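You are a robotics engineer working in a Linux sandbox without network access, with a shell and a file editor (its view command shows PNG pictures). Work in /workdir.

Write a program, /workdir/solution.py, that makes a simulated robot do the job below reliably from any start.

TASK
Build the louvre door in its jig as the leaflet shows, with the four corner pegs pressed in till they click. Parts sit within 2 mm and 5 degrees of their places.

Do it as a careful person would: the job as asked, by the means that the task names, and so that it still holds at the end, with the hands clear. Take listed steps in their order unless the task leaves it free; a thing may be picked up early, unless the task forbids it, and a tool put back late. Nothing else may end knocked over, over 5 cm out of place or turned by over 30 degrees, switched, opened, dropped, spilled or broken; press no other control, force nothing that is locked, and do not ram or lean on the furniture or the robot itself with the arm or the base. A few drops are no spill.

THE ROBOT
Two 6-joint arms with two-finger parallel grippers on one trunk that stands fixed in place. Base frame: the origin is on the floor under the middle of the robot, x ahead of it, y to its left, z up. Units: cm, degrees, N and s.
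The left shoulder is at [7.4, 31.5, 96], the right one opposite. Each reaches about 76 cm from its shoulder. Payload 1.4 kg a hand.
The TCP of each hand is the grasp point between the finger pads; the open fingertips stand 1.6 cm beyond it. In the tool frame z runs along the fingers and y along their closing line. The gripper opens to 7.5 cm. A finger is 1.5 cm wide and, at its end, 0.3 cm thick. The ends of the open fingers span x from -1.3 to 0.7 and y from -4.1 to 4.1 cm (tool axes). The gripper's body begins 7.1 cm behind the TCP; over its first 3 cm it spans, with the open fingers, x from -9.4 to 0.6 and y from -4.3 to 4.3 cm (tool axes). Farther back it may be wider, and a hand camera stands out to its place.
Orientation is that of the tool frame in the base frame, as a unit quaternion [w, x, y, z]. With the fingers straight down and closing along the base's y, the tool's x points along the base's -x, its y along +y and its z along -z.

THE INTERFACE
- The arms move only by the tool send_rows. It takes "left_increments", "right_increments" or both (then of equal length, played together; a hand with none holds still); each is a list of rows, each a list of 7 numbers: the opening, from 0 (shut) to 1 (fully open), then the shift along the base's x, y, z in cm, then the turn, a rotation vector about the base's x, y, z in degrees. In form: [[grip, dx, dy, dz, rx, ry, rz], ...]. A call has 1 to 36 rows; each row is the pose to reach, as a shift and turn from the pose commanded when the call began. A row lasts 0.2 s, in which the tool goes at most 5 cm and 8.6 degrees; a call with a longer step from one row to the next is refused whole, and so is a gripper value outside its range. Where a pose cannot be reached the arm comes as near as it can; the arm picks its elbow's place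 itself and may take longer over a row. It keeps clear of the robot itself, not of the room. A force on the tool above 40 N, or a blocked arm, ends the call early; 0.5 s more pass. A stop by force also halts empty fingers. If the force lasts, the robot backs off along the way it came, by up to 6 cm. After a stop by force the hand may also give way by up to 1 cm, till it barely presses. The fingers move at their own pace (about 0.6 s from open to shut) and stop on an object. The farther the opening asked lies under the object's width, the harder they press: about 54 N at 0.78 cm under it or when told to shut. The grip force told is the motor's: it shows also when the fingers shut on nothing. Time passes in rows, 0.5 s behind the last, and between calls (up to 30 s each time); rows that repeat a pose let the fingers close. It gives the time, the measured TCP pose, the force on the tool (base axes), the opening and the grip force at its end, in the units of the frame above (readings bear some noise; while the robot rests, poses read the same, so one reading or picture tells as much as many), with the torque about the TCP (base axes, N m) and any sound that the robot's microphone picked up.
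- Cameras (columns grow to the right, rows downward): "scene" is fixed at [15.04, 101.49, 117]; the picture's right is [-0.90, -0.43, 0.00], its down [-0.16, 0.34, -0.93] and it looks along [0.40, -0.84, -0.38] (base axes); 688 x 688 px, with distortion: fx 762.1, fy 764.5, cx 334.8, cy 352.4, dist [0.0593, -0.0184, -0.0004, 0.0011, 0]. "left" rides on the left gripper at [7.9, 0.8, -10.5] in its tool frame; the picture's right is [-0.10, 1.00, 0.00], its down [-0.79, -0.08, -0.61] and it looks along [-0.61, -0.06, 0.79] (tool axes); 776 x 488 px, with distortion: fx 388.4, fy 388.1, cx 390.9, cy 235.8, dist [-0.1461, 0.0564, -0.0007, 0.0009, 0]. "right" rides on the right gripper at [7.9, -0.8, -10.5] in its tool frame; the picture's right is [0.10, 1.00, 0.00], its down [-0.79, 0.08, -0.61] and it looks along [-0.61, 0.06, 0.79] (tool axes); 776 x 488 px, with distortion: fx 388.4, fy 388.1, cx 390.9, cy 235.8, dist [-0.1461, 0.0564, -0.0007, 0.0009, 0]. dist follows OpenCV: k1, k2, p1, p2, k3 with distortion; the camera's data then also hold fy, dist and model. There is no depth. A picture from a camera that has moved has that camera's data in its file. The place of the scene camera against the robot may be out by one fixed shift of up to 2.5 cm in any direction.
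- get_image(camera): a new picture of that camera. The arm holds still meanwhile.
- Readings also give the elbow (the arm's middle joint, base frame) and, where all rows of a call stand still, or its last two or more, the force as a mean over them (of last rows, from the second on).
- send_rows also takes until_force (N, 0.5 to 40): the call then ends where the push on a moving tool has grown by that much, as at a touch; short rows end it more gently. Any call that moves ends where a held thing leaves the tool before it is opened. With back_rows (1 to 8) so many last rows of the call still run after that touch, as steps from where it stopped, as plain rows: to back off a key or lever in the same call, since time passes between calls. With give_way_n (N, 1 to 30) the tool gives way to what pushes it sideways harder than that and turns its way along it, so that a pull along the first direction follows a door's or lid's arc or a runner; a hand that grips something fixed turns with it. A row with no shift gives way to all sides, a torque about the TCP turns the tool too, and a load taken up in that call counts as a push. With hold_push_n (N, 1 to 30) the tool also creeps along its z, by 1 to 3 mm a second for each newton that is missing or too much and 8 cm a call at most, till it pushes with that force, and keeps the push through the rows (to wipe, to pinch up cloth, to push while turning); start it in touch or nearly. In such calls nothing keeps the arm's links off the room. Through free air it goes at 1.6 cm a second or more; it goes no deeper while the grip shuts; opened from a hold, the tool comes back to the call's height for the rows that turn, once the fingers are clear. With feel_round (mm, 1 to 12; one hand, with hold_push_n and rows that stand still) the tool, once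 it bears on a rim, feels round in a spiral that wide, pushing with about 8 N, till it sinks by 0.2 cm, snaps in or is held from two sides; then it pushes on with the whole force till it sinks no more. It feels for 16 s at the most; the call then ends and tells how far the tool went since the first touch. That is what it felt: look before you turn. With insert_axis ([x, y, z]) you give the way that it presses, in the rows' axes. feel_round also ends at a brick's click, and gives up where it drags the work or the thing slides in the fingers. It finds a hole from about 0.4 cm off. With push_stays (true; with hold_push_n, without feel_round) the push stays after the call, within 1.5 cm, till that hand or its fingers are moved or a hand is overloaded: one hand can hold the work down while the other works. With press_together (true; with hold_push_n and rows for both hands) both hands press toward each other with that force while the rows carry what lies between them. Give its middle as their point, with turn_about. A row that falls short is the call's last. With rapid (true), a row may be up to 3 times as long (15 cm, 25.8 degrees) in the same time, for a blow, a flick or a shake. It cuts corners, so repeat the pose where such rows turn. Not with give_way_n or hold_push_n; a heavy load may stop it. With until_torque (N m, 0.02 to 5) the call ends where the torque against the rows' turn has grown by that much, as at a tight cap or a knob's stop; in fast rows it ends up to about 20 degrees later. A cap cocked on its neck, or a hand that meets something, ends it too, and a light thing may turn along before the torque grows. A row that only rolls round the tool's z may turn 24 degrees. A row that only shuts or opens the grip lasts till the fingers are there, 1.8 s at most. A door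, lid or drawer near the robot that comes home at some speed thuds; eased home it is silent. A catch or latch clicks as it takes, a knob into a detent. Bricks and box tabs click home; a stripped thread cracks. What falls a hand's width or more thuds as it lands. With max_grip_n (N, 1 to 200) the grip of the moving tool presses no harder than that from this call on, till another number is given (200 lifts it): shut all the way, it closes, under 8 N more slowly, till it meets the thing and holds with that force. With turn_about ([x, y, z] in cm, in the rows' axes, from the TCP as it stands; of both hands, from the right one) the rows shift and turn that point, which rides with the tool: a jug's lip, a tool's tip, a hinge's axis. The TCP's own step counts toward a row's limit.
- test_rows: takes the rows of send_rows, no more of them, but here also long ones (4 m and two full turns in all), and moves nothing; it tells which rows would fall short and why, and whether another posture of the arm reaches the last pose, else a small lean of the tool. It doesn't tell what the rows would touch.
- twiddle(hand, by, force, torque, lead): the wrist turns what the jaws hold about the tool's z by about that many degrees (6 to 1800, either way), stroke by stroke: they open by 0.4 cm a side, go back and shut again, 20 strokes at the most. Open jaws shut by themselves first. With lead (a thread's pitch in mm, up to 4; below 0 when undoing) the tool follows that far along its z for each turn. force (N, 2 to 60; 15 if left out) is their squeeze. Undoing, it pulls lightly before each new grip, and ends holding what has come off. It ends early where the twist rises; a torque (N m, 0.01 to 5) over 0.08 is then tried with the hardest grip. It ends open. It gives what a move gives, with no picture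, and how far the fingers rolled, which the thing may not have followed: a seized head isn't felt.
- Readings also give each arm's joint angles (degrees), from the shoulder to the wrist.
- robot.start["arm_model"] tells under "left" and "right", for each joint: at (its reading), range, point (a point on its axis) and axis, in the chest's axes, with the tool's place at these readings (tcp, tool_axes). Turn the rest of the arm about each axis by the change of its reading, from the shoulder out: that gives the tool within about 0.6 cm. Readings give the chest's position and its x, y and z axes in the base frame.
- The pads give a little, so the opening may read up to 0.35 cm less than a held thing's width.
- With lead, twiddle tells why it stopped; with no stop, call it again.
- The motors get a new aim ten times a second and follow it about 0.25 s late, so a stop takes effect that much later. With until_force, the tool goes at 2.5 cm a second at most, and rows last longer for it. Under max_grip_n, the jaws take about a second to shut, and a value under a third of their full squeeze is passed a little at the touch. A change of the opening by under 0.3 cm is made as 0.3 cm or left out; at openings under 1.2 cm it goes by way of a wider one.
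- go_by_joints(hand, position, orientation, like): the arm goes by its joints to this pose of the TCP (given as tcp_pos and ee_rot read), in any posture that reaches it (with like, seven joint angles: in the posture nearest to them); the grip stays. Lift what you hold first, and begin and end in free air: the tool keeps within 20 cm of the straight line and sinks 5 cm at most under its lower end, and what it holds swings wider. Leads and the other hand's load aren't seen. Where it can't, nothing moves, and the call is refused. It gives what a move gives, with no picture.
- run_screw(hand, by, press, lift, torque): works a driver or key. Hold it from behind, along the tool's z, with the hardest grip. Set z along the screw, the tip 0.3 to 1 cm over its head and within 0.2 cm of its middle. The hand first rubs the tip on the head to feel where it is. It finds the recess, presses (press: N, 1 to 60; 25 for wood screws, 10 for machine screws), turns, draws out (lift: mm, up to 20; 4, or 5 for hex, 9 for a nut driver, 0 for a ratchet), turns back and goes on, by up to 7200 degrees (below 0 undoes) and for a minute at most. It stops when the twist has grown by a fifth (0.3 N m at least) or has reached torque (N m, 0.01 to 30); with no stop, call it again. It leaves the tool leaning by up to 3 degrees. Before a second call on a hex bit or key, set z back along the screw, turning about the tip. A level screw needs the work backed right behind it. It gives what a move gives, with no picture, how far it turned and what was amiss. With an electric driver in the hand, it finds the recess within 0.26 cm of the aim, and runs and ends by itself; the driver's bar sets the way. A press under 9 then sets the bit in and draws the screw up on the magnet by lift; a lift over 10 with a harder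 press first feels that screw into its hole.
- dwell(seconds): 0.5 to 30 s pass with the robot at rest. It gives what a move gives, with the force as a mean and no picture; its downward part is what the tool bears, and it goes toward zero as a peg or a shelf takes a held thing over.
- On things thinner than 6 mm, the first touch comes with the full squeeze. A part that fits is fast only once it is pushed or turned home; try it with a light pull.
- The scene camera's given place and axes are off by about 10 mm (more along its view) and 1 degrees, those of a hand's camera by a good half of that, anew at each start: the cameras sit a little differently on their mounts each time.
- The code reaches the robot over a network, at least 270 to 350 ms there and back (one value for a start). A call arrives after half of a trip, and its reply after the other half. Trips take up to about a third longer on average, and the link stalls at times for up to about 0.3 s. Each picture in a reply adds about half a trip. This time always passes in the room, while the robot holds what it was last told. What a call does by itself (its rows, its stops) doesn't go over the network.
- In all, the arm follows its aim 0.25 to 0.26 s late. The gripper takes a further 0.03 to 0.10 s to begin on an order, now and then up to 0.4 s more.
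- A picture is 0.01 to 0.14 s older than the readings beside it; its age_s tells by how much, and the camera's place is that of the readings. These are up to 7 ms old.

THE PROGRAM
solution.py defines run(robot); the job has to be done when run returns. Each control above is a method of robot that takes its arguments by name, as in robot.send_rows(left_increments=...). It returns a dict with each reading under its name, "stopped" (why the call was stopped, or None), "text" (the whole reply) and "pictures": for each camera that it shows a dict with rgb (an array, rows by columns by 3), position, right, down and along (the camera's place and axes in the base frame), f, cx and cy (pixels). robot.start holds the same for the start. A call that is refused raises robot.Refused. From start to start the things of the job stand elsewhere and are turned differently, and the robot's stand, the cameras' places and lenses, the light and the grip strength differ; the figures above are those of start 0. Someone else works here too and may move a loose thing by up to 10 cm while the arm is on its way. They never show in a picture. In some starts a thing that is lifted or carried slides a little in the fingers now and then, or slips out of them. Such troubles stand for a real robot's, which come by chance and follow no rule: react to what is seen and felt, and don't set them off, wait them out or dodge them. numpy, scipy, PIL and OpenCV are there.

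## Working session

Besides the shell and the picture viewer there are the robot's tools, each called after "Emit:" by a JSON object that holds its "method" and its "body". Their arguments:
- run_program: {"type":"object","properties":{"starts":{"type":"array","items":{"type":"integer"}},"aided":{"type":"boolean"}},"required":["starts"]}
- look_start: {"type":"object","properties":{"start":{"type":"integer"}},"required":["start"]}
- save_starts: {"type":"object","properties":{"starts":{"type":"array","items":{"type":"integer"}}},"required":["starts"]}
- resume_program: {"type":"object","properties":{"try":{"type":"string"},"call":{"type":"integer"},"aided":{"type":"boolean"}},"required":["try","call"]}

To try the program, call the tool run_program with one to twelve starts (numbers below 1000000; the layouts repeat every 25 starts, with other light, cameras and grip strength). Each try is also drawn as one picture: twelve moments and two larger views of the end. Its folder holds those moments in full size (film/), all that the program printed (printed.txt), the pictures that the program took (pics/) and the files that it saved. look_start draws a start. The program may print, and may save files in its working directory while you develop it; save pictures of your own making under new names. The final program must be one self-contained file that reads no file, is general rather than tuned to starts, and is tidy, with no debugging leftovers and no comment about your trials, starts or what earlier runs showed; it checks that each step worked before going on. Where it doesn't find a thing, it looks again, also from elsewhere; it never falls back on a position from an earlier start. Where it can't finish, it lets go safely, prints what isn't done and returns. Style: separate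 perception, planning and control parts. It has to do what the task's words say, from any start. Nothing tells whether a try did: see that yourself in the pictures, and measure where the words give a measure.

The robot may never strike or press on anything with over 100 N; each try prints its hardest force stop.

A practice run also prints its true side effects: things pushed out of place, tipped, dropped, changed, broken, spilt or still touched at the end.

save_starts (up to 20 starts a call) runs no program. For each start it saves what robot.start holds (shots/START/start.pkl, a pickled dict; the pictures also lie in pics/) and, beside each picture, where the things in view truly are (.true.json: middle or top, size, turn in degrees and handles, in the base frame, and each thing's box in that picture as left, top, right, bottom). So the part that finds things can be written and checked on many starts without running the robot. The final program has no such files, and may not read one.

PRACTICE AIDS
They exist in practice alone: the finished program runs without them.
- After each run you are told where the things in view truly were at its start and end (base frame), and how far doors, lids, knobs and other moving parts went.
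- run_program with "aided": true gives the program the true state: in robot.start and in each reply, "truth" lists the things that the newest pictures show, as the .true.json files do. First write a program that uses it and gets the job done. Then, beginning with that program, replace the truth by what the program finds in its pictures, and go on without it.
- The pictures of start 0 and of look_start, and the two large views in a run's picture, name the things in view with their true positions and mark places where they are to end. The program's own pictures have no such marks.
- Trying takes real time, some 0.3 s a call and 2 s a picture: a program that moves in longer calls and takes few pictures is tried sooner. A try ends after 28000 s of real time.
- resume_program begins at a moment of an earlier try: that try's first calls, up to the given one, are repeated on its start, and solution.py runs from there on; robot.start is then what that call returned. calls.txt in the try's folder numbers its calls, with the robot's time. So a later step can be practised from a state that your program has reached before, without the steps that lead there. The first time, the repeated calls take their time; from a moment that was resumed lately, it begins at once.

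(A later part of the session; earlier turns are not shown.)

```bash
cd /workdir && cat src/d_perception.py src/e_scene.py
```

```text
# ======================================================================================
# Perception: pictures and the fitting of shapes to their edges
# ======================================================================================

ANGLE_BINS = 12
BENCH_AREA = (6, -78), (82, 82)


def picture_pose(picture):
    left, _, right = np.linalg.svd(np.array([picture["right"], picture["down"], picture["along"]]).T)
    return pose(picture["position"], left @ right)


def sample(image, pixels):
    """Bilinear values of an image at pixels given as rows x columns x 2."""
    pixels = pixels.astype(np.float32)
    return cv2.remap(image, pixels[..., 0], pixels[..., 1], cv2.INTER_LINEAR, borderMode=cv2.BORDER_REPLICATE)


def edge_distances(slope_x, slope_y, strength):
    """For each edge direction, every pixel's distance from the nearest such edge."""
    channel = (slope_x ** 2 + slope_y ** 2).argmax(2)[..., None]
    dx, dy = (np.take_along_axis(slope, channel, 2)[..., 0] for slope in (slope_x, slope_y))
    edges = cv2.Canny((dx * 16).astype(np.int16), (dy * 16).astype(np.int16), 8 * strength, 16 * strength,
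                      L2gradient=True) > 0
    angle = np.arctan2(dy, dx) % np.pi * (ANGLE_BINS / np.pi)
    half = ANGLE_BINS / 2
    return np.stack([cv2.distanceTransform((~edges | (np.abs((angle - k + half) % ANGLE_BINS - half) > 1))
                                           .astype(np.uint8), cv2.DIST_L2, 3) for k in range(ANGLE_BINS)])


def angle_bin(along):
    return np.round(np.arctan2(along[..., 0], -along[..., 1]) % np.pi * (ANGLE_BINS / np.pi)).astype(int) % ANGLE_BINS


class View:
    """One picture of a hand camera, with the camera's pose and the part that the gripper leaves free."""

    def __init__(self, picture, tool, mount, opening=None, hand=None, reading=None):
        self.picture, self.rgb = picture, picture["rgb"]
        self.height, self.width = self.rgb.shape[:2]
        self.focal = np.array([picture["f"], picture["fy"]])
        self.centre = np.array([picture["cx"], picture["cy"]])
        self.dist = np.array(picture["dist"], float)
        self.tool, self.mount, self.hand, self.reading = tool, mount, hand, reading
        self.smooth = cv2.GaussianBlur(self.rgb.astype(np.float32), (0, 0), 0.7)
        self.slope_x = cv2.Sobel(self.smooth, -1, 1, 0, ksize=3) / 8
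        self.slope_y = cv2.Sobel(self.smooth, -1, 0, 1, ksize=3) / 8
        self.free = self.clear_of_gripper(opening)
        self.doubt = self._distances = None

    @property
    def camera(self):
        return self.tool @ self.mount

    @property
    def distances(self):
        if self._distances is None:
            grain = np.median(np.abs(self.slope_x).max(2))
            self._distances = edge_distances(self.slope_x, self.slope_y, np.clip(4.5 * grain, 3.0, 6.0))
        return self._distances

    def clear_of_gripper(self, opening):
        covered = np.zeros((self.height, self.width), np.uint8)
        for piece in gripper_pieces(opening) if opening is not None else ():
            pixels = self.project(apply(inverse(self.mount), piece))
            cv2.fillConvexPoly(covered, cv2.convexHull(pixels.round().astype(np.int32)), 1)
        covered[[0, -1]] = covered[:, [0, -1]] = 1
        return cv2.dilate(covered, np.ones((7, 7))) == 0

    def project(self, points):
        """Pixels of points given in the camera's frame."""
        depth = np.maximum(points[..., 2], 0.5)
        x, y = points[..., 0] / depth, points[..., 1] / depth
        k1, k2, p1, p2, k3 = self.dist
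        r = np.minimum(x * x + y * y, 2.5)
        gain = 1 + r * (k1 + r * (k2 + r * k3))
        return np.stack([x * gain + 2 * p1 * x * y + p2 * (r + 2 * x * x),
                         y * gain + p1 * (r + 2 * y * y) + 2 * p2 * x * y], -1) * self.focal + self.centre

    def pixels(self, points):
        """Pixels of points given in the base frame."""
        return self.project(apply(inverse(self.camera), points))

    def indices(self, pixels):
        return (pixels[..., 1].round().clip(0, self.height - 1).astype(int),
                pixels[..., 0].round().clip(0, self.width - 1).astype(int))

    def shows(self, points):
        return self.free[self.indices(self.pixels(points))] & (apply(inverse(self.camera), points)[..., 2] > 3)

    def colours(self, points):
        return self.smooth[self.indices(self.pixels(points))]


class Sighting:
    """A shape's pose as fitted in one picture."""

    def __init__(self, place, information, cov, seen, hits):
        self.pose, self.information, self.cov = place, information, cov
        self.seen, self.hits = seen, hits
        self.count = int(hits.sum())
        self.share = self.count / max(len(seen), 1)

    @property
    def merit(self):
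        return self.count - 0.6 * (len(self.seen) - self.count)


def visible_edges(view, shape, place, others):
    """The shape's edge samples that nothing hides, with their pixels and their directions in the picture."""
    to_camera = inverse(view.camera) @ place
    eye = inverse(to_camera)[:3, 3]
    points, tangents = shape.edges(eye)
    inside = apply(to_camera, points)
    pixels = view.project(inside)
    along = view.project(apply(to_camera, points + 0.02 * tangents)) - pixels
    length = np.linalg.norm(along, axis=1)
    seen = np.flatnonzero((inside[:, 2] > 3) & (length * inside[:, 2] > 0.005 * view.focal[0]))
    blocks = shape.blocks if others is None else shape.blocks + others.moved(inverse(place))
    seen = seen[~blocks.hide(points[seen], eye)]
    return seen, points[seen], pixels[seen], along[seen] / length[seen, None]


def search_pose(view, shape, place, cov, others=None, rounds=10, tries=300):
    """Annealed random search for the pose at which the shape's edges lie on edges of the picture."""
    _, points, pixels, along = visible_edges(view, shape, place, others)
    keep = np.flatnonzero((np.abs(pixels - view.centre) < view.centre + 40).all(1))
    keep = RANDOM.permutation(keep)[:220]
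    if len(keep) < 8:
        return place
    points, bins = points[keep], angle_bin(along[keep])
    to_camera, stiffness = inverse(view.camera) @ place, np.linalg.inv(cov)
    mean, scatter, blur = np.zeros(6), cov, None
    for step in range(rounds):
        twists = RANDOM.multivariate_normal(mean, scatter, tries * (4 if step == 0 else 1))
        twists[0] = mean
        turns = Rotation.from_rotvec(np.radians(twists[:, 3:])).as_matrix()
        pixels = view.project(apply(to_camera, points @ turns.transpose(0, 2, 1) + twists[:, None, :3]))
        blur = np.clip(np.median(pixels.std(0)) / 3, 1.5, 8) if blur is None else max(1.2, 0.8 * blur)
        rows, columns = view.indices(pixels)
        match = 1 / (1 + (view.distances[bins, rows, columns] / blur) ** 2) - 0.45
        score = (match * view.free[rows, columns]).sum(1) - 0.5 * ((twists @ stiffness) * twists).sum(1)
        best = twists[np.argsort(-score)[:tries // 10]]
        mean, scatter = best[:8].mean(0), 1.1 * np.cov(best.T) + 1e-4 * cov
    return place @ from_twist(best[0])


def edge_peaks(view, pixels, along, reach):
    """Offsets and strengths of the picture's edges across each sample."""
    normals = np.c_[-along[:, 1], along[:, 0]]
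    steps = np.arange(-reach - 1, reach + 2.0)
    lines = pixels[:, None] + steps[None, :, None] * normals[:, None]
    dx, dy = (sum(sample(slope, lines + aside * along[:, None]) for aside in (-1.5, 0, 1.5)) / 3
              for slope in (view.slope_x, view.slope_y))
    across = np.linalg.norm(dx * normals[:, :1, None] + dy * normals[:, 1:, None], axis=2)
    askew = np.linalg.norm(dx * along[:, :1, None] + dy * along[:, 1:, None], axis=2)[:, 1:-1]
    before, here, after = across[:, :-2], across[:, 1:-1], across[:, 2:]
    peak = (here > before) & (here >= after) & (here > 3) & (askew < 0.45 * here)
    offsets = steps[1:-1] + np.where(peak, 0.5 * (before - after) / np.minimum(before - 2 * here + after, -1e-6), 0)
    return normals, offsets, np.where(peak, here, 0)


def refine_pose(view, shape, place, guess, cov, others=None, reaches=(4, 3)):
    """Robust least squares on the edges near the shape's outline, held to the guess by its covariance."""
    stiffness, to_view = np.linalg.inv(cov), inverse(view.camera)
    nudges = [from_twist(step) for step in np.eye(6) * 0.01]
    for reach in reaches:
        seen, points, pixels, along = visible_edges(view, shape, place, others)
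        free = view.free[view.indices(pixels)]
        seen, points, pixels, along = seen[free], points[free], pixels[free], along[free]
        if len(seen) < 6:
            return Sighting(place, np.zeros((6, 6)), cov, seen, np.zeros(len(seen), bool))
        normals, offsets, strengths = edge_peaks(view, pixels, along, reach)
        rows = np.arange(len(seen))

        def across(at):
            return ((view.project(apply(to_view @ at, points)) - pixels) * normals).sum(1)

        slopes = np.stack([across(place @ nudge) for nudge in nudges], 1) / 0.01
        for width in np.maximum(reach * np.array([0.6, 0.45, 0.35, 0.28, 0.25]), 0.7):
            now = across(place)
            appeal = np.sqrt(strengths) * np.exp(-0.5 * ((offsets - now[:, None]) / (1.5 * width)) ** 2)
            chosen = appeal.argmax(1)
            found, miss = appeal[rows, chosen] > 1e-3, offsets[rows, chosen] - now
            weights = found / (1 + (miss / width) ** 2) ** 2
            information = slopes.T @ (slopes * weights[:, None])
            pull = slopes.T @ (weights * miss) - stiffness @ to_twist(inverse(guess) @ place)
            place = place @ from_twist(np.linalg.solve(information + stiffness, pull))
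    return Sighting(place, information, np.linalg.inv(information + stiffness), seen, found & (np.abs(miss) < 1.3))


def locate(view, shape, guess, cov, others=None, searches=2):
    """The best fit of a shape near a guess; cov is the guess's covariance in the shape's own frame."""
    starts = [guess] + [search_pose(view, shape, guess, cov, others) for _ in range(searches)]
    fits = [refine_pose(view, shape, start, guess, cov, others) for start in starts]

    def worth(fit):
        away = to_twist(inverse(guess) @ fit.pose)
        return fit.merit - 0.5 * away @ np.linalg.solve(cov, away)

    return max(fits, key=worth)


def propose(views, half_sizes, has_colour, height):
    """Flat poses, best first, at which a rectangle at this height matches the pictures' edges and colour."""
    length, width = half_sizes
    cell = 0.5 if width > 5 else 0.25 if length > 5 else 0.15
    middles = np.array([view.camera[:2, 3] + 22 * view.camera[:2, 2] for view in views])
    low, high = np.maximum(middles.min(0) - 36, BENCH_AREA[0]), np.minimum(middles.max(0) + 36, BENCH_AREA[1])
    ground = np.stack([*np.meshgrid(*map(np.arange, low, high, (cell, cell)), [height], indexing="ij")], -1)[:, :, 0]
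    layers, weights = np.zeros((ANGLE_BINS + 1, *ground.shape[:2]), np.float32), 0.0
    for view in views:
        pixels, away = view.pixels(ground), np.linalg.norm(ground - view.camera[:3, 3], axis=2)
        weight = view.shows(ground) * ((view.camera[2, 3] - height) / away) ** 2
        rows, columns = view.indices(pixels)
        per_x, per_y = np.gradient(pixels, axis=(0, 1))
        for k, angle in enumerate(np.arange(ANGLE_BINS) * np.pi / ANGLE_BINS):
            gap = view.distances[angle_bin(per_x * np.cos(angle) + per_y * np.sin(angle)), rows, columns]
            layers[k] += weight * (1 / (1 + (gap * away / view.focal[0] / (1.4 * cell)) ** 2) - 0.4)
        layers[-1] += weight * np.where(has_colour(view.smooth[rows, columns]), 0.2, -1.0)
        weights = weights + weight
    margin = int(np.hypot(length, width) / cell) + 2
    layers = np.pad((layers / np.maximum(weights, 0.3)).astype(np.float32), ((0, 0), (margin,) * 2, (margin,) * 2))
    outline, inside = rectangle(length, width, 3 * cell)
    best, best_yaw = np.zeros(ground.shape[:2], np.float32), np.zeros(ground.shape[:2])
    for yaw in np.arange(0, 180, 100 * cell / length):
        along = outline.tangents @ rot(z=yaw).T
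        bins = np.round(np.arctan2(along[:, 1], along[:, 0]) * ANGLE_BINS / np.pi).astype(int) % ANGLE_BINS
        places = np.round(np.vstack([outline.points, inside]) @ rot(z=yaw).T / cell).astype(int) + margin
        score = np.zeros_like(best)
        for k, (x, y, _) in zip(np.r_[bins, [-1] * len(inside)], places):
            score += layers[k, x:x + len(best), y:y + best.shape[1]]
        best_yaw[score > best] = yaw
        np.maximum(best, score, out=best)
    best /= 0.6 * len(outline.points) + 0.2 * len(inside)
    while best.max() > 0.15:
        peak = np.unravel_index(best.argmax(), best.shape)
        found = pose(ground[peak], rot(z=best_yaw[peak]))
        best[(np.abs(apply(inverse(found), ground)[..., :2]) < (length, max(width, 0.8))).all(2)] = 0
        yield found


def rectangle(length, width, spacing):
    """The outline of a rectangle with these half sizes, and some points within it."""
    outline = Shape()
    for e in BOTH:
        outline.line((-length, e * width, 0), (length, e * width, 0), max(7, int(1.3 * length / spacing)))
        outline.line((e * length, -width, 0), (e * length, width, 0), max(3, int(1.3 * width / spacing)))
    along = np.linspace(-0.85, 0.85, max(6, int(length / spacing)))
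    return outline, np.c_[along * length, np.resize([0.45, -0.45], len(along)) * width, 0 * along]


# ======================================================================================
# Perception: the jig and the parts on the bench
# ======================================================================================

JIG = jig_shape()
CHEST = Blocks.box((-15, -43.8, 79), (16.3, 43.8, 85.2))
ARM_NOISE = spread(0.08, 0.08, 0.08, 0.15, 0.15, 0.15)
PLAY = spread(0.03, 0.03, 0.01, 0.05, 0.03, 0.15)


class Scene:
    """What is known about the bench."""

    def __init__(self, calibration):
        self.calibration, self.parts, self.steps = calibration, [], leaflet_steps()
        self.load = None
        self.fixtures = CHEST + Blocks.box((0, -120, 60), (120, 120, BENCH))
        self.red_at_foot = 0.0

    @property
    def jig(self):
        return self.calibration.jig()

    @property
    def seats(self):
        return list(itertools.chain(*self.steps))

    def door(self, without=None):
        """The jig with the parts in it as one shape."""
        shape = Shape()
        shape.include(JIG, np.eye(4))
        for seat in self.seats:
            if seat.taken is not None and seat is not without:
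                shape.include(seat.kind.shape, seat.taken)
        return shape

    def keep_off_leaflet(self):
        """The leaflet leans back on a stand behind the jig."""
        foot = shift(self.jig[0, 3] + 19.5, self.jig[1, 3], BENCH) @ turn(y=24)
        self.fixtures += Blocks.box((0, -22, -1), (12, 22, 32), foot)

    def loose(self, without=None):
        return sum((part.blocks for part in self.parts if part is not without), Blocks())

    def obstacles(self, without=None):
        return self.fixtures + self.door().blocks.moved(self.jig) + self.loose(without)

    def known(self, kind):
        return [part for part in self.parts if part.kind is kind]

    def missing(self, kind):
        return kind.count - len(self.known(kind)) - sum(seat.kind is kind and seat.taken is not None for seat in self.seats)

    def arm_doubt(self, view, place):
        """Covariance of a pose in a picture that stems from the arm, as a twist about that pose."""
        if view.doubt is None:
            view.doubt = self.calibration.tool_spread(view.hand, backward(view.hand, view.reading)) + 2 * ARM_NOISE
        return carry_spread(view.doubt, inverse(place) @ view.tool)

    # ---- the jig

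    def find_jig(self, view, expected=()):
        """Search the whole picture for the jig."""
        self.calibration.hold_jig()
        colour = is_jig_green if self.steps[0][0].taken is None else is_jig_or_door
        guesses = [guess @ turn(z=180 * (guess[:3, 0] @ self.jig[:3, 0] < 0))
                   for guess in itertools.islice(propose([view], (16.1, 13.3), colour, JIG_FLOOR), 3)]
        fits = [locate(view, self.door(), guess, self.arm_doubt(view, guess) + spread(1, 1, 0.1, 0.1, 0.1, 3),
                       self.hiding(view), searches=3) for guess in [*guesses, *expected]]
        LOG("    find jig", [(fit.count, round(fit.share, 2), fit.pose[:2, 3].round(1).tolist()) for fit in fits])  # dev
        fits = [fit for fit in fits if fit.share > 0.55 and fit.count > 90]
        if not fits:
            return None
        fit = max(fits, key=lambda fit: fit.merit)
        self.calibration.forget_jig(fit.pose)
        return self.learn(view, fit)

    def hiding(self, view):
        """What may hide the door in this picture."""
        load = self.load
        held = load.part.kind.shape.blocks.moved(view.tool @ load.held) if load and load.hand == view.hand else Blocks()
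        return held + self.loose() + CHEST

    def sight_jig(self, view, least_share=0.5):
        """The jig's pose as this picture shows it, or None."""
        self.calibration.loosen_jig(0.04, 0.08)
        fit = locate(view, self.door(), self.jig, self.arm_doubt(view, self.jig), self.hiding(view))
        LOG(f"    door v{view.number} n={fit.count} s={fit.share:.2f}", to_twist(inverse(view.tool) @ self.jig @ inverse(fit.pose) @ view.tool))  # dev
        if fit.share < least_share or fit.count < 30:
            return None
        return self.learn(view, fit)

    def learn(self, view, fit):
        tool_in_jig = inverse(fit.pose) @ view.tool
        cov = carry_spread(2 * np.linalg.inv(fit.information + 0.1 * np.eye(6)), inverse(tool_in_jig)) + ARM_NOISE
        self.calibration.learn(view.hand, backward(view.hand, view.reading), tool_in_jig, cov)
        view.tool = self.calibration.truly(view.hand, view.reading)
        return view.tool @ inverse(tool_in_jig)

    def weigh_corners(self, view, jig):
        """Gather evidence on which end of the jig has the red corners."""
        for end, side in itertools.product(BOTH, BOTH):
            points = apply(jig, [(end * 15.3, side * y, 1.0) for y in (9.5, 10.3, 11.0)]
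                           + [(end * x, side * 12.3, 1.0) for x in (12.5, 13.3, 14.0)])
            red, green, _ = view.colours(points[view.shows(points)]).T
            self.red_at_foot -= end * np.sum((red - green) / (red + green + 1) - 0.2)

    def sight_seated(self, view, jig, seat, guess, cov):
        """Fit a part that lies in the jig; the poses are in the jig's frame."""
        fit = locate(view, seat.kind.shape, jig @ guess, cov, self.hiding(view) + self.door(seat).blocks.moved(jig))
        fit.pose = inverse(jig) @ fit.pose
        return fit

    def sight_in_seat(self, view, seat):
        """The fit of the part that was put into this seat, or None."""
        jig, kind = self.sight_jig(view), seat.kind
        if jig is None:
            return None
        covs = [spread(0.8, 0.08, 0.08, 0.01, 2, 2)] if kind is PEG else \
            [spread(0.12, 0.1, 0.15, 1, 0.6, 0.5), spread(0.5, 0.4, 0.8, 5, 3, 2)]
        fits = [self.sight_seated(view, jig, seat, seat.taken, cov) for cov in covs]
        fit = fits[0] if fits[0].merit > 0.8 * fits[-1].merit else fits[-1]
        return fit if fit.share > kind.least_share and fit.count > 12 else None

    def sight_guides(self, view, jig, seat):
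        """The parts that lead another one in have some play in the jig."""
        for guide in seat.guides:
            fit = self.sight_seated(view, jig, guide, guide.taken, PLAY)
            if fit.share > 0.6:
                guide.taken = level(fit.pose, guide.nominal[2, 3])

    # ---- loose parts

    def follow(self, part, views, others):
        """Correct a part's pose by each picture that shows it; gives its pose as the last of them shows it."""
        def cover(view):
            return (view.shows(part.spine) / np.linalg.norm(part.spine - view.camera[:3, 3], axis=1)).mean()

        shown = None
        for view in sorted((view for view in views if cover(view) > 0.003), key=cover, reverse=True)[:4]:
            total = part.cov + self.arm_doubt(view, part.pose)
            fit = locate(view, part.kind.shape, part.pose, total, others, searches=1 + 2 * (len(views) == 1))
            move = to_twist(inverse(part.pose) @ fit.pose)
            coloured = part.kind.coloured(view, fit.pose, others)
            part.hits += coloured * fit.count - move @ np.linalg.solve(total, move)
            part.seen += len(fit.seen)
            if coloured * fit.share > 0.4 and fit.count > 12:
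                gain, shown = part.cov @ np.linalg.inv(total), fit
                part.pose = part.pose @ from_twist(gain @ move)
                part.cov, part.looks = part.cov - gain @ (total - fit.cov) @ gain.T, part.looks + 1
        return shown

    def candidates(self, views, kinds, rolls, heights, count):
        """Parts of these like kinds, rolled about their length by one of these angles, that the pictures may show."""
        first, others = kinds[0], self.obstacles()
        length, width, depth = np.take(first.size, [0, 2, 1] if rolls[0] % 180 else [0, 1, 2])
        cov = spread(0.1 * length + 0.3, 0.3, *first.askew, 1 + 10 / length)
        for height, group in itertools.product(heights, [[view] for view in views] if first is PEG else [views]):
            tops = (top for top in propose(group, (min(length, 11.2), width), first.has_colour, height)
                    if others.distance(top[None, :3, 3])[0] > 0.2 + 0.6 * (first is SLAT))
            for top in itertools.islice(tops, count):
                tries = [Part(kind, top @ shift(z=-depth) @ turn(z=yaw) @ turn(x=roll), carry_spread(cov, turn(x=-roll)))
                         for kind in kinds for roll in rolls for yaw in ((0,) if kind.symmetries[1:] else (0, 180))]
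                for part in tries:
                    self.follow(part, views, others)
                yield max(tries, key=lambda part: part.merit)

    def discover(self, views, kinds, rolls, heights):
        """Note the parts of these kinds that are still missing and that the pictures show."""
        missing = sum(map(self.missing, kinds))
        found = self.candidates(views, kinds, rolls, heights, missing + 3) if missing else ()
        for part in sorted(found, key=lambda part: -part.merit):
            if part.share > part.kind.least_share and part.looks >= 2 and self.missing(part.kind) > 0 \
                    and not any(part.overlaps(other) for other in self.parts):
                self.parts.append(part)
                LOG(f"  found {part.kind.name} {part.pose[:3, 3]} yaw {heading(part.pose):.0f} tilt {tilt(part.pose):.0f} share {part.share:.2f}")  # dev

    def discover_stray(self, views, kind):
        """Look for a part of this kind on any of the things that it may have come to lie on."""
        before = len(self.parts)
        for roll in (0,) if kind is PEG else (0, 90, 180, 270)[:2 if kind is SLAT else 4]:
            thickness = 2 * kind.size[1 if roll % 180 else 2]
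            for support in (TRAY_TOP, BENCH, JIG_FLOOR + PANEL, JIG_FLOOR + DOOR_TOP, 77.7, 76.0):
                self.discover(views, (kind,), (roll,), (support + thickness - 0.5 * (kind is PEG),))
                if len(self.parts) > before:
                    return True
        return False

    # ---- the part in the hand

    def sight_load(self, view, fresh=False):
        """Correct the held part's pose in the tool frame; it may have slid in the fingers."""
        kind, held = self.load.part.kind, self.load.held
        steady, slid = spread(0.04, 0.02, 0.04, 0.15, 0.4, 0.15), spread(0.5, 0.04, 0.4, 0.7, 5, 0.7)
        options = []
        for cov, handicap in ((spread(0.25, 0.05, 0.2, 0.7, 2, 0.7) if fresh else steady, 0), (slid, 14)):
            fit = locate(view, kind.shape, view.tool @ held, carry_spread(cov, inverse(held) @ shift(z=1.0)))
            options.append((fit.merit - handicap, fit))
        fit = max(options, key=lambda option: option[0])[1]
        LOG(f"    held v{view.number} n={fit.count} s={fit.share:.2f}", to_twist(inverse(held) @ inverse(view.tool) @ fit.pose), "SLID" * (fit is options[1][1]))  # dev
        if fit.share > 0.45:
            self.load.held = inverse(view.tool) @ fit.pose
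```

```bash
cd /workdir && cat src/f_planning.py src/h_control.py
```

```text
# ======================================================================================
# Planning: clearances, routes, viewpoints
# ======================================================================================

FINGERTIPS = shift(z=FINGER_TIP)


def pointing(yaw=0.0, pitch=0.0, roll=0.0):
    """Fingers down with the camera on the -x side; a positive pitch lowers the camera's side."""
    return turn(z=yaw) @ turn(x=roll) @ turn(y=180 - pitch)


@functools.cache
def gripper_cloud(opening):
    """Balls that cover the gripper, its camera and the wrist: x, y, z and radius, in the tool frame."""
    balls = []
    along, rear, thick = np.array(FINGER_SECTIONS)[::-1].T
    for z in (1.6, 1.1, 0.6, 0.0, -0.6, -1.2, -2, -3, -4, -5, -6.1):
        back, out = np.interp(z, along, rear), np.interp(z, along, thick)
        balls += [(x, side * (opening / 2 + y), z, 0.05 * (FINGER_TIP - z))
                  for x in np.linspace(back, FINGER_FRONT, 4) for y in (0, out) for side in BOTH]
    balls += [(x, y, z, 0.7) for x in (0.4, -3, -6, -9.2) for y in (-4.2, 0, 4.2) for z in (-7.2, -10)]
    balls += [(-4.4, 0, -13, 3.6), (-4.4, 0, -17, 5.5), (1, 0, -12, 1.0), (4.5, 0, -11.5, 1.2), (8.3, 0, -11, 2.1)]
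    return np.array(balls)


def clearance(tool, opening, obstacles, load=None):
    """The least gap between the obstacles and the gripper, or the points that it carries."""
    balls = gripper_cloud(round(opening, 1))
    if load is not None:
        balls = np.vstack([balls, np.c_[load, np.zeros(len(load))]])
    return (obstacles.near(tool[:3, 3], 26).distance(apply(tool, balls[:, :3])) - balls[:, 3]).min()


def joint_path(hand, stations, step=3.5, swing=6.0):
    """Tool poses, one to a row, that pass through these joint angles."""
    path = []
    for start, end in zip(stations, stations[1:]):
        probes = [forward(hand, joints) for joints in np.linspace(start, end, 7)]
        moves = np.array([to_twist(inverse(a) @ b) for a, b in zip(probes, probes[1:])])
        rows = 6 * max(np.linalg.norm(moves[:, :3], axis=1).max() / step,
                       np.linalg.norm(moves[:, 3:], axis=1).max() / swing)
        path += [forward(hand, joints) for joints in np.linspace(start, end, int(rows) + 2)[1:]]
    return path


def routes(hand, start, end):
    """Ways from one pose to another, from the shortest to the widest."""
    def raised(tool, height, inward):
        joints = backward(hand, shift(z=height) @ tool)
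        joints += np.array([0, -1, 1, 0, 0, 0]) * (inward + max(0, 28 - joints[2]) / 2)
        return np.clip(joints, JOINT_LOW + 2, JOINT_HIGH - 2)

    first, last = backward(hand, start), backward(hand, end)
    yield joint_path(hand, [first, last])
    for height, inward in ((2, 0), (4, 0), (7, 0), (5, 6), (10, 0), (10, 10), (14, 20)):
        yield joint_path(hand, [first, raised(start, height, inward), raised(end, height, inward), last])


def viewpoints(target, distance, yaw, pitch=0.0, roll=0.0):
    """Tool poses whose camera sees the target above the fingertips, from the wanted one outward."""
    options = sorted(itertools.product(range(0, -181, -15), BOTH, range(-30, 51, 5), (1, 0.85, 0.7, 1.2)),
                     key=lambda o: (o[0] / 35) ** 2 + ((o[2] - pitch) / 15) ** 2 + ((o[3] - 1) / 0.2) ** 2)
    for aside, side, dip, share in options:
        eye_line = shift(*(share * distance * rot(y=-22) @ (0, 0, -1) - (7.9, 0, -10.5)))
        yield pose(target) @ pointing(yaw + side * aside, dip, roll) @ eye_line


# ======================================================================================
# Planning: how to take a part so that it can be put where it is wanted
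# ======================================================================================

@dataclasses.dataclass
class Plan:
    cost: float
    hand: str
    part: Part
    held: np.ndarray        # the part's pose in the tool frame
    width: float
    opening: float
    roll: float             # of the fingers against the part, as they meet it
    target: np.ndarray      # the part's pose in the jig's frame
    seat: Seat = None       # none if the part is only to be laid down

    @property
    def points(self):
        return apply(self.held, np.vstack([self.part.kind.corners, self.part.kind.shape.points[::3]]))


def rest_frames(part):
    """Frames in the part whose z points up and whose y crosses it, each with the half width and the half height."""
    length, width, depth = part.kind.size
    if part.kind is not PEG:
        quarter = max(range(4), key=lambda k: (part.pose @ turn(x=90 * k))[2, 2] + 0.3 * (k == 0))
        return [(part.pose @ turn(x=90 * quarter) @ end, *((depth, width) if quarter % 2 else (width, depth)))
                for end in END_FOR_END]
    if abs(part.pose[2, 0]) > 0.7:
        return [(pose(part.pose[:3, 3], rot(z=yaw)), width, length) for yaw in range(0, 360, 15)]
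    spin = np.degrees(np.arctan2(-part.pose[2, 1], part.pose[2, 2]))
    return [(part.pose @ turn(x=spin) @ end, width, depth) for end in END_FOR_END]


def grips(part, for_seat):
    """Ways to take the part from above: tool poses, the part's poses in the shut fingers, widths, slants and costs.

    A slat or a peg may be met at a slant; it turns square to the fingers as they shut.
    A lying peg is stood up by taking it at 45 degrees and leaning the hand as far the other way.
    """
    kind, options = part.kind, []
    for frame, width, height in rest_frames(part):
        pitches, slants = range(-40, 41, 5), [(0, 0)]
        if kind is PEG and height < 1 and for_seat:
            pitches = [45]
        elif kind is PEG and height < 1:
            slants = list(itertools.product((0, 12, -12, 24, -24), (0, 25, -25)))
        elif width < 0.4:
            slants = [(roll, 0) for roll in (0, 10, -10, 20, -20, 27, -27, 33, -33)]
        lowest = max(height - kind.grip_depth, 0.03 - height)
        pivot = frame @ shift(z=0 if kind is PEG else (lowest + height) / 2)
        swings = np.array([pivot @ turn(z=yaw) @ turn(x=roll) @ inverse(pivot) for roll, yaw in slants])
        tips = np.array([(x, y * (width + 0.7), FINGER_TIP, 1) for x in (FINGER_FRONT, FINGER_REAR) for y in BOTH])
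        for pitch in pitches:
            corner = max(FINGER_FRONT * np.sin(np.radians(pitch)), FINGER_REAR * np.sin(np.radians(pitch)))
            for change in (0.45 * (pitch > 40),) if kind is PEG else (0, -1.5, -3, -4.5, 1.2):
                square = frame @ shift(-kind.grip_offset - change, 0, lowest + corner) @ pointing(0, pitch) @ inverse(FINGERTIPS)
                held, tools = inverse(square) @ part.pose, swings @ square
                tools[:, 2, 3] += np.maximum(0, frame[2, 3] - height + 0.03 - (tools[:, 2] @ tips.T).min(1))
                options += [(tool, held, 2 * width, roll, ((pitch + 5) / 20) ** 2 + (change / 1.5) ** 2 + abs(roll) / 4 + abs(yaw) / 6)
                            for tool, (roll, yaw) in zip(tools, slants)]
    return map(np.array, zip(*options))


def reach_costs(calibration, hand, tools):
    """The cost of working near the joints' limits at these poses and just above them."""
    room = np.minimum(calibration.room(hand, tools), calibration.room(hand, shift(z=3) @ tools))
    stretch = np.linalg.norm(tools[..., :3, 3] - arm_base(hand), axis=-1) / 300
    return np.where((room > 3) & (tools[..., 2, 2] < -0.5), (np.maximum(14 - room, 0) / 5) ** 2 + stretch, np.inf)


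def best_plan(scene, part, targets, extras=0, seat=None, without=None):
    """The best way to move a part to one of these poses in the jig's frame with one grip, or None."""
    obstacles, best = scene.obstacles(without or part), None
    picks, holds, widths, rolls, costs = grips(part, seat is not None)
    places = scene.jig @ np.array(targets)[None] @ inverse(holds)[:, None]

    def gap_cost(gap):
        return np.inf if gap < 0.02 else 8 * max(0, 0.45 - gap)

    @functools.cache
    def at_pick(k):
        gaps = [(clearance(picks[k], widths[k] + 2 * margin, obstacles), margin) for margin in (0.7, 0.5, 0.3)]
        gap, margin = max(gaps, key=lambda entry: min(entry[0] + 0.1, entry[1]))
        return gap_cost(gap), widths[k] + 2 * margin

    def at_place(hand, k, t):
        cost = gap_cost(clearance(places[k, t], widths[k] + 0.6, obstacles) + 0.8 * (part.kind is SLAT))
        if seat and cost < np.inf:
            stations = scene.jig @ seat.stations(targets[t] @ inverse(holds[k]))
            cost += reach_costs(scene.calibration, hand, stations[:2]).max()
        return cost

    for hand in HANDS:
        total = (costs + reach_costs(scene.calibration, hand, picks))[:, None] + extras
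        total = total + reach_costs(scene.calibration, hand, places) / (2 if seat else 1)
        for k, t in np.transpose(np.unravel_index(np.argsort(total, None)[:3000], total.shape)):
            least = best.cost if best else np.inf
            if total[k, t] >= least:
                break
            cost, opening = at_pick(k)
            if total[k, t] + cost < least and (cost := total[k, t] + cost + at_place(hand, k, t)) < least:
                best = Plan(cost, hand, part, inverse(picks[k]) @ part.pose, widths[k], opening, rolls[k], targets[t], seat)
    return best


def plan_to_seat(scene, part, seat, without=None):
    return best_plan(scene, part, [seat.pose @ symmetry for symmetry in seat.kind.symmetries], 0, seat, without)


def resting_places(kind):
    """Where a part can be laid down on the jig's panel for a new grip."""
    if kind is PEG:
        return [shift(7.5, 0, PANEL + PegShape.RADIUS)]
    if kind in (RAIL, LEFT_STILE, RIGHT_STILE):
        return [shift(x, y, PANEL + kind.size[2]) for x in (0, 1.5, -1.5) for y in (0, 3.5, -3.5)]
    return []


def plan_to_rest(scene, part, seat):
    """The best way to bring a part to the panel, counting the way on from there to its seat."""
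    obstacles, targets, onward = scene.obstacles(part), [], []
    for place in resting_places(part.kind):
        for symmetry in ROUND[:1] if part.kind is PEG else END_FOR_END[:3 - len(part.kind.symmetries)]:
            resting = Part(part.kind, scene.jig @ place @ symmetry, part.cov)
            if obstacles.distance(apply(shift(z=0.5) @ resting.pose, part.kind.corners)).min() > 0.35:
                plan = plan_to_seat(scene, resting, seat, without=part)
                targets += [place @ symmetry @ same for same in part.kind.symmetries if plan]
                onward += [plan.cost + 1.2 for _ in part.kind.symmetries if plan]
    return best_plan(scene, part, targets, np.array(onward)) if targets else None


def plan_next(scene, seat):
    """The cheapest move that brings one of the known parts to this seat, or on its way there."""
    parts = scene.known(seat.kind)
    plans = [plan for part in parts if (plan := plan_to_seat(scene, part, seat))]
    if min((plan.cost for plan in plans), default=np.inf) > 2:
        plans += [plan for part in parts if (plan := plan_to_rest(scene, part, seat))]
    return min(plans, key=lambda plan: plan.cost, default=None)


def centred(kind, held):
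    """A part's pose in the tool frame once the fingers have shut on it."""
    across = max(held[:3, :3].T, key=lambda axis: abs(axis[1]))
    if kind is PEG:
        across = np.cross(held[:3, 0], np.cross((0, 1, 0), held[:3, 0]))
    swing = Rotation.align_vectors([(0, 1, 0)], [across * np.sign(across[1])])[0].as_matrix()
    square = shift(z=1) @ pose(matrix=swing) @ shift(z=-1) @ held
    return shift(y=-square[1, 3]) @ square


# ======================================================================================
# Planning: pressing, and shifting the jig
# ======================================================================================

def press_poses(scene, point):
    """Hands and tool poses in the jig's frame, best first, whose shut fingertips bear on this point of it."""
    options = list(itertools.product(range(0, 360, 15), range(0, 46, 5)))
    tools = np.array([shift(*point) @ pointing(yaw, pitch) @ shift(-min(pitch / 50, 0.4), 0, -FINGER_TIP) for yaw, pitch in options])
    costs = [((np.array(options)[:, 1] - 5) / 12) ** 2 + reach_costs(scene.calibration, hand, scene.jig @ tools)
             + reach_costs(scene.calibration, hand, shift(z=-5) @ scene.jig @ tools) for hand in HANDS]
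    obstacles = scene.obstacles()
    for h, k in np.transpose(np.unravel_index(np.argsort(costs, None), np.shape(costs))):
        if costs[h][k] < np.inf and clearance(shift(z=2) @ scene.jig @ tools[k], 0, obstacles) > 1.2:
            yield HANDS[h], tools[k]


def jig_handles(scene):
    """Where the jig can be held: frames in it whose y crosses the handle at the fingertips, and the handle's width."""
    stiles, rails, _, _, strips = scene.steps
    handles = [(shift(15.19 * end, 9.3 * side, 0.2) @ turn(z=90), 1.19) for end in BOTH for side in BOTH]
    handles += [(seat.taken @ shift(x, 0, 0.2), 3.6) for seat in stiles if seat.taken is not None for x in (-7, 0)]
    handles += [(seat.taken @ shift(z=z), 3.6) for seat in rails if seat.taken is not None for z in (-0.3, 0.5)]
    return [(frame @ end, width) for frame, width in handles for end in END_FOR_END]


def working_place(scene, first_jig, seat):
    """The nearest place for the jig from which the arms reach all of it, and it can't tip over the bench's edge."""
    x, y = scene.jig[:2, 3]
    nearest = 36.7
    if seat.kind in (SLAT, STRIP) or seat.kind is PEG and (scene.jig @ seat.pose)[0, 3] < x:
        nearest = max([nearest, first_jig[0, 3] - 9] + [tray.pose[0, 3] - 9 for tray in scene.known(TRAY)])
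    farthest = min(39.8 + abs(y) / 3, 42.6) if seat.kind not in (SLAT, STRIP) else 44
    square = 180 * round(heading(scene.jig) / 180)
    return shift(max(min(x, farthest), nearest), y, JIG_FLOOR) @ turn(z=square + np.clip(heading(scene.jig) - square, -4, 4))


def jig_miss(place, goal):
    corners = [(16 * end, 13 * side, 0) for end in BOTH for side in BOTH]
    return np.linalg.norm(apply(place, corners) - apply(goal, corners), axis=1).max()


def plan_haul(scene, goal, hands):
    """The stroke that brings the jig nearest to the goal: hand, tool pose in the jig's frame, opening, last tool pose."""
    obstacles, strokes = scene.obstacles(), []
    for (frame, width), pitch, share in itertools.product(jig_handles(scene), (0, -15, 15, 30), (1, 0.55)):
        tool = frame @ shift(z=0.012 * abs(pitch)) @ pointing(0, pitch) @ inverse(FINGERTIPS)
        start, end = scene.jig @ tool, between(scene.jig, goal, share) @ tool
        lever, way = np.cross((0, 0, 1), (start - scene.jig)[:3, 3]), (end - start)[:3, 3]
        slide = np.linalg.solve(np.eye(3) + np.outer(lever, lever) / 15 ** 2, way)
        yaw = np.degrees(lever @ slide / 15 ** 2)
        miss = jig_miss(shift(*slide) @ scene.jig @ turn(z=yaw), goal)
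        strokes += [(miss + abs(pitch) / 40 - frame[2, 3] * (frame[2, 3] < 1.5) / 5
                     + reach_costs(scene.calibration, hand, np.array([start, end])).sum() / 3, hand, tool, width, end)
                    for hand in hands]
    for cost, hand, tool, width, end in sorted(strokes, key=lambda stroke: stroke[0]):
        for margin in (0.6, 0.25):
            if cost < np.inf and clearance(scene.jig @ tool, width + 2 * margin, obstacles) > 0.05 \
                    and clearance(end, width + 2 * margin, scene.fixtures) > 0.5:
                return hand, tool, width + 2 * margin, end
    raise Trouble("the jig cannot be held anywhere")


# ======================================================================================
# Control: one arm with its gripper and camera
# ======================================================================================

FULL_OPENING, NARROW = 7.5, 1.3
JOINT_LAG = np.array([0.1, 0.33, 0.15, 0.2, 0.2, 0.1])


class Arm:
    """Moves are given as true poses of the tool; the calibration turns them into what the motors read."""

    def __init__(self, robot, hand, calibration):
        self.robot, self.hand, self.calibration = robot, hand, calibration
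        self.note(robot.start)
        self.aim, self.lead, self.opening = self.reading, np.zeros(6), self.width
        self.given_mount = inverse(self.reading) @ picture_pose(robot.start["pictures"][hand])
        self.mount = self.given_mount

    def note(self, reply):
        w, x, y, z = reply[f"{self.hand}_ee_rot"]
        self.reading = pose(reply[f"{self.hand}_tcp_pos"], Rotation.from_quat([x, y, z, w]).as_matrix())
        self.width, self.reply = reply[f"{self.hand}_gripper_width"], reply

    @property
    def tool(self):
        return self.calibration.truly(self.hand, self.reading)

    def as_read(self, tool):
        return self.calibration.as_read(self.hand, tool)

    def reaches(self, tool, room=2.0):
        return joint_room(backward(self.hand, self.as_read(tool))) > room

    def rows(self, readings):
        """Rows for as many of these poses as one call takes; each joint is led by what friction holds it back."""
        def led(reading):
            joints = backward(self.hand, reading)
            return forward(self.hand, joints + self.lead) @ inverse(forward(self.hand, joints)) @ reading

        start, rows = led(self.aim), []
        for reading in readings[:36]:
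            if np.linalg.norm(rotvec(reading[:3, :3] @ start[:3, :3].T)) > 125:
                break
            change = backward(self.hand, reading) - backward(self.hand, self.aim)
            self.aim, self.lead = reading, np.clip(self.lead + 2 * change, -JOINT_LAG, JOINT_LAG)
            at = led(reading)
            rows.append(np.r_[self.opening / FULL_OPENING, at[:3, 3] - start[:3, 3], rotvec(at[:3, :3] @ start[:3, :3].T)])
        return np.round(rows, 4).tolist()

    def play(self, readings, **options):
        """Send these poses as rows; tells whether they all ran."""
        while readings:
            rows = self.rows(readings)
            reply = self.robot.send_rows(**{f"{self.hand}_increments": rows}, **options)
            self.note(reply)
            if reply["stopped"] or any("out of reach" in key for key in reply):
                self.aim, self.lead = self.reading, np.zeros(6)
                return False
            readings = readings[len(rows):]
        return True

    def trace(self, tools, step=2.0, **options):
        """Go through these poses in straight lines."""
        return self.play(self.bridge(map(self.as_read, tools), step), **options)

    def move(self, tool, step=2.0, **options):
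        return self.trace([tool], step, **options)

    def miss(self, tool, points):
        return np.linalg.norm(apply(self.tool, points) - apply(tool, points), axis=1).max()

    def settle(self, tool, points=((0, 0, FINGER_TIP),), tolerance=0.12, tries=4):
        """In free air: correct the aim until these points of the tool are where they should be."""
        for _ in range(tries):
            if self.miss(tool, points) < tolerance:
                break
            self.aim = between(self.aim, self.reading, 0.65)
            self.move(tool)

    def haul(self, end):
        """Drag what the fingers hold to this pose; the soft arm has to be aimed ever farther beyond it."""
        start, lead = self.tool, np.zeros(3)
        way = (end - start)[:3, 3]
        length = np.linalg.norm(way)
        way /= length
        for _ in range(int(length) + 14):
            gone = (self.tool - start)[:3, 3] @ way
            if gone > length - 0.25:
                break
            miss = start[:3, 3] + gone * way - self.tool[:3, 3]
            lead += 0.6 * miss + min(1.3, length - gone + 0.2) * way
            LOG("   haul", round(gone, 1), lead, miss, self.reply[f"{self.hand}_contact_force"])  # dev
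            if not self.move(pose(start[:3, 3] + lead, between(start, end, (gone + 1) / (length + 1))[:3, :3]), step=0.5):
                break
        self.move(self.tool, step=1.0)

    def grip(self, opening, **options):
        self.opening = opening
        self.play([self.aim], **options)

    def travel(self, tool, obstacles, load, opening):
        """Go to a pose by the shortest way that is free, carrying these points or else with this opening."""
        widest = max(self.width, opening)

        def gap(reading):
            return clearance(self.calibration.truly(self.hand, reading), widest, obstacles, load)

        end = self.as_read(tool)
        needed, tried = min(1.2, gap(self.aim) - 0.1, gap(end) - 0.1), []
        for path in routes(self.hand, self.aim, end):
            tried.append((min(map(gap, path)), path))
            if tried[-1][0] > needed:
                break
        least, path = max(tried, key=lambda entry: entry[0])
        if least < min(needed, 0):
            raise Trouble("no free way for the arm")
        self.opening = opening if load is None else self.opening
        if not self.play(self.bridge(path + [end])):
            raise Trouble("the arm was stopped on its way")

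    def bridge(self, path, step=4.3):
        """The same path with rows put in where a step is too long."""
        rows = [self.aim]
        for reading in path:
            move = to_twist(inverse(rows[-1]) @ reading)
            count = int(max(np.linalg.norm(move[:3]) / step, np.linalg.norm(move[3:]) / min(6.8, 3 * step))) + 1
            rows += [between(rows[-1], reading, row / count) for row in range(1, count + 1)]
        return rows[1:]

    def look(self):
        picture = self.robot.get_image(camera=self.hand)["pictures"][self.hand]
        self.reading = picture_pose(picture) @ inverse(self.given_mount)
        return View(picture, self.tool, self.mount, self.width, self.hand, self.reading)

    def find_camera(self, pictures):
        """Find where the camera truly sits from the fingers in these pictures, each given with its opening."""
        prior = carry_spread(spread(0.3, 0.3, 0.8, 0.35, 0.35, 0.35), self.given_mount)
        place, cov = np.eye(4), prior
        for picture, opening in pictures:
            fit = locate(View(picture, np.eye(4), self.given_mount), finger_shape(self.hand, opening), place, cov, searches=4)
            if fit.share > 0.6:
                place, cov = fit.pose, fit.cov
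        self.mount = inverse(place) @ self.given_mount
        return cov is not prior
```

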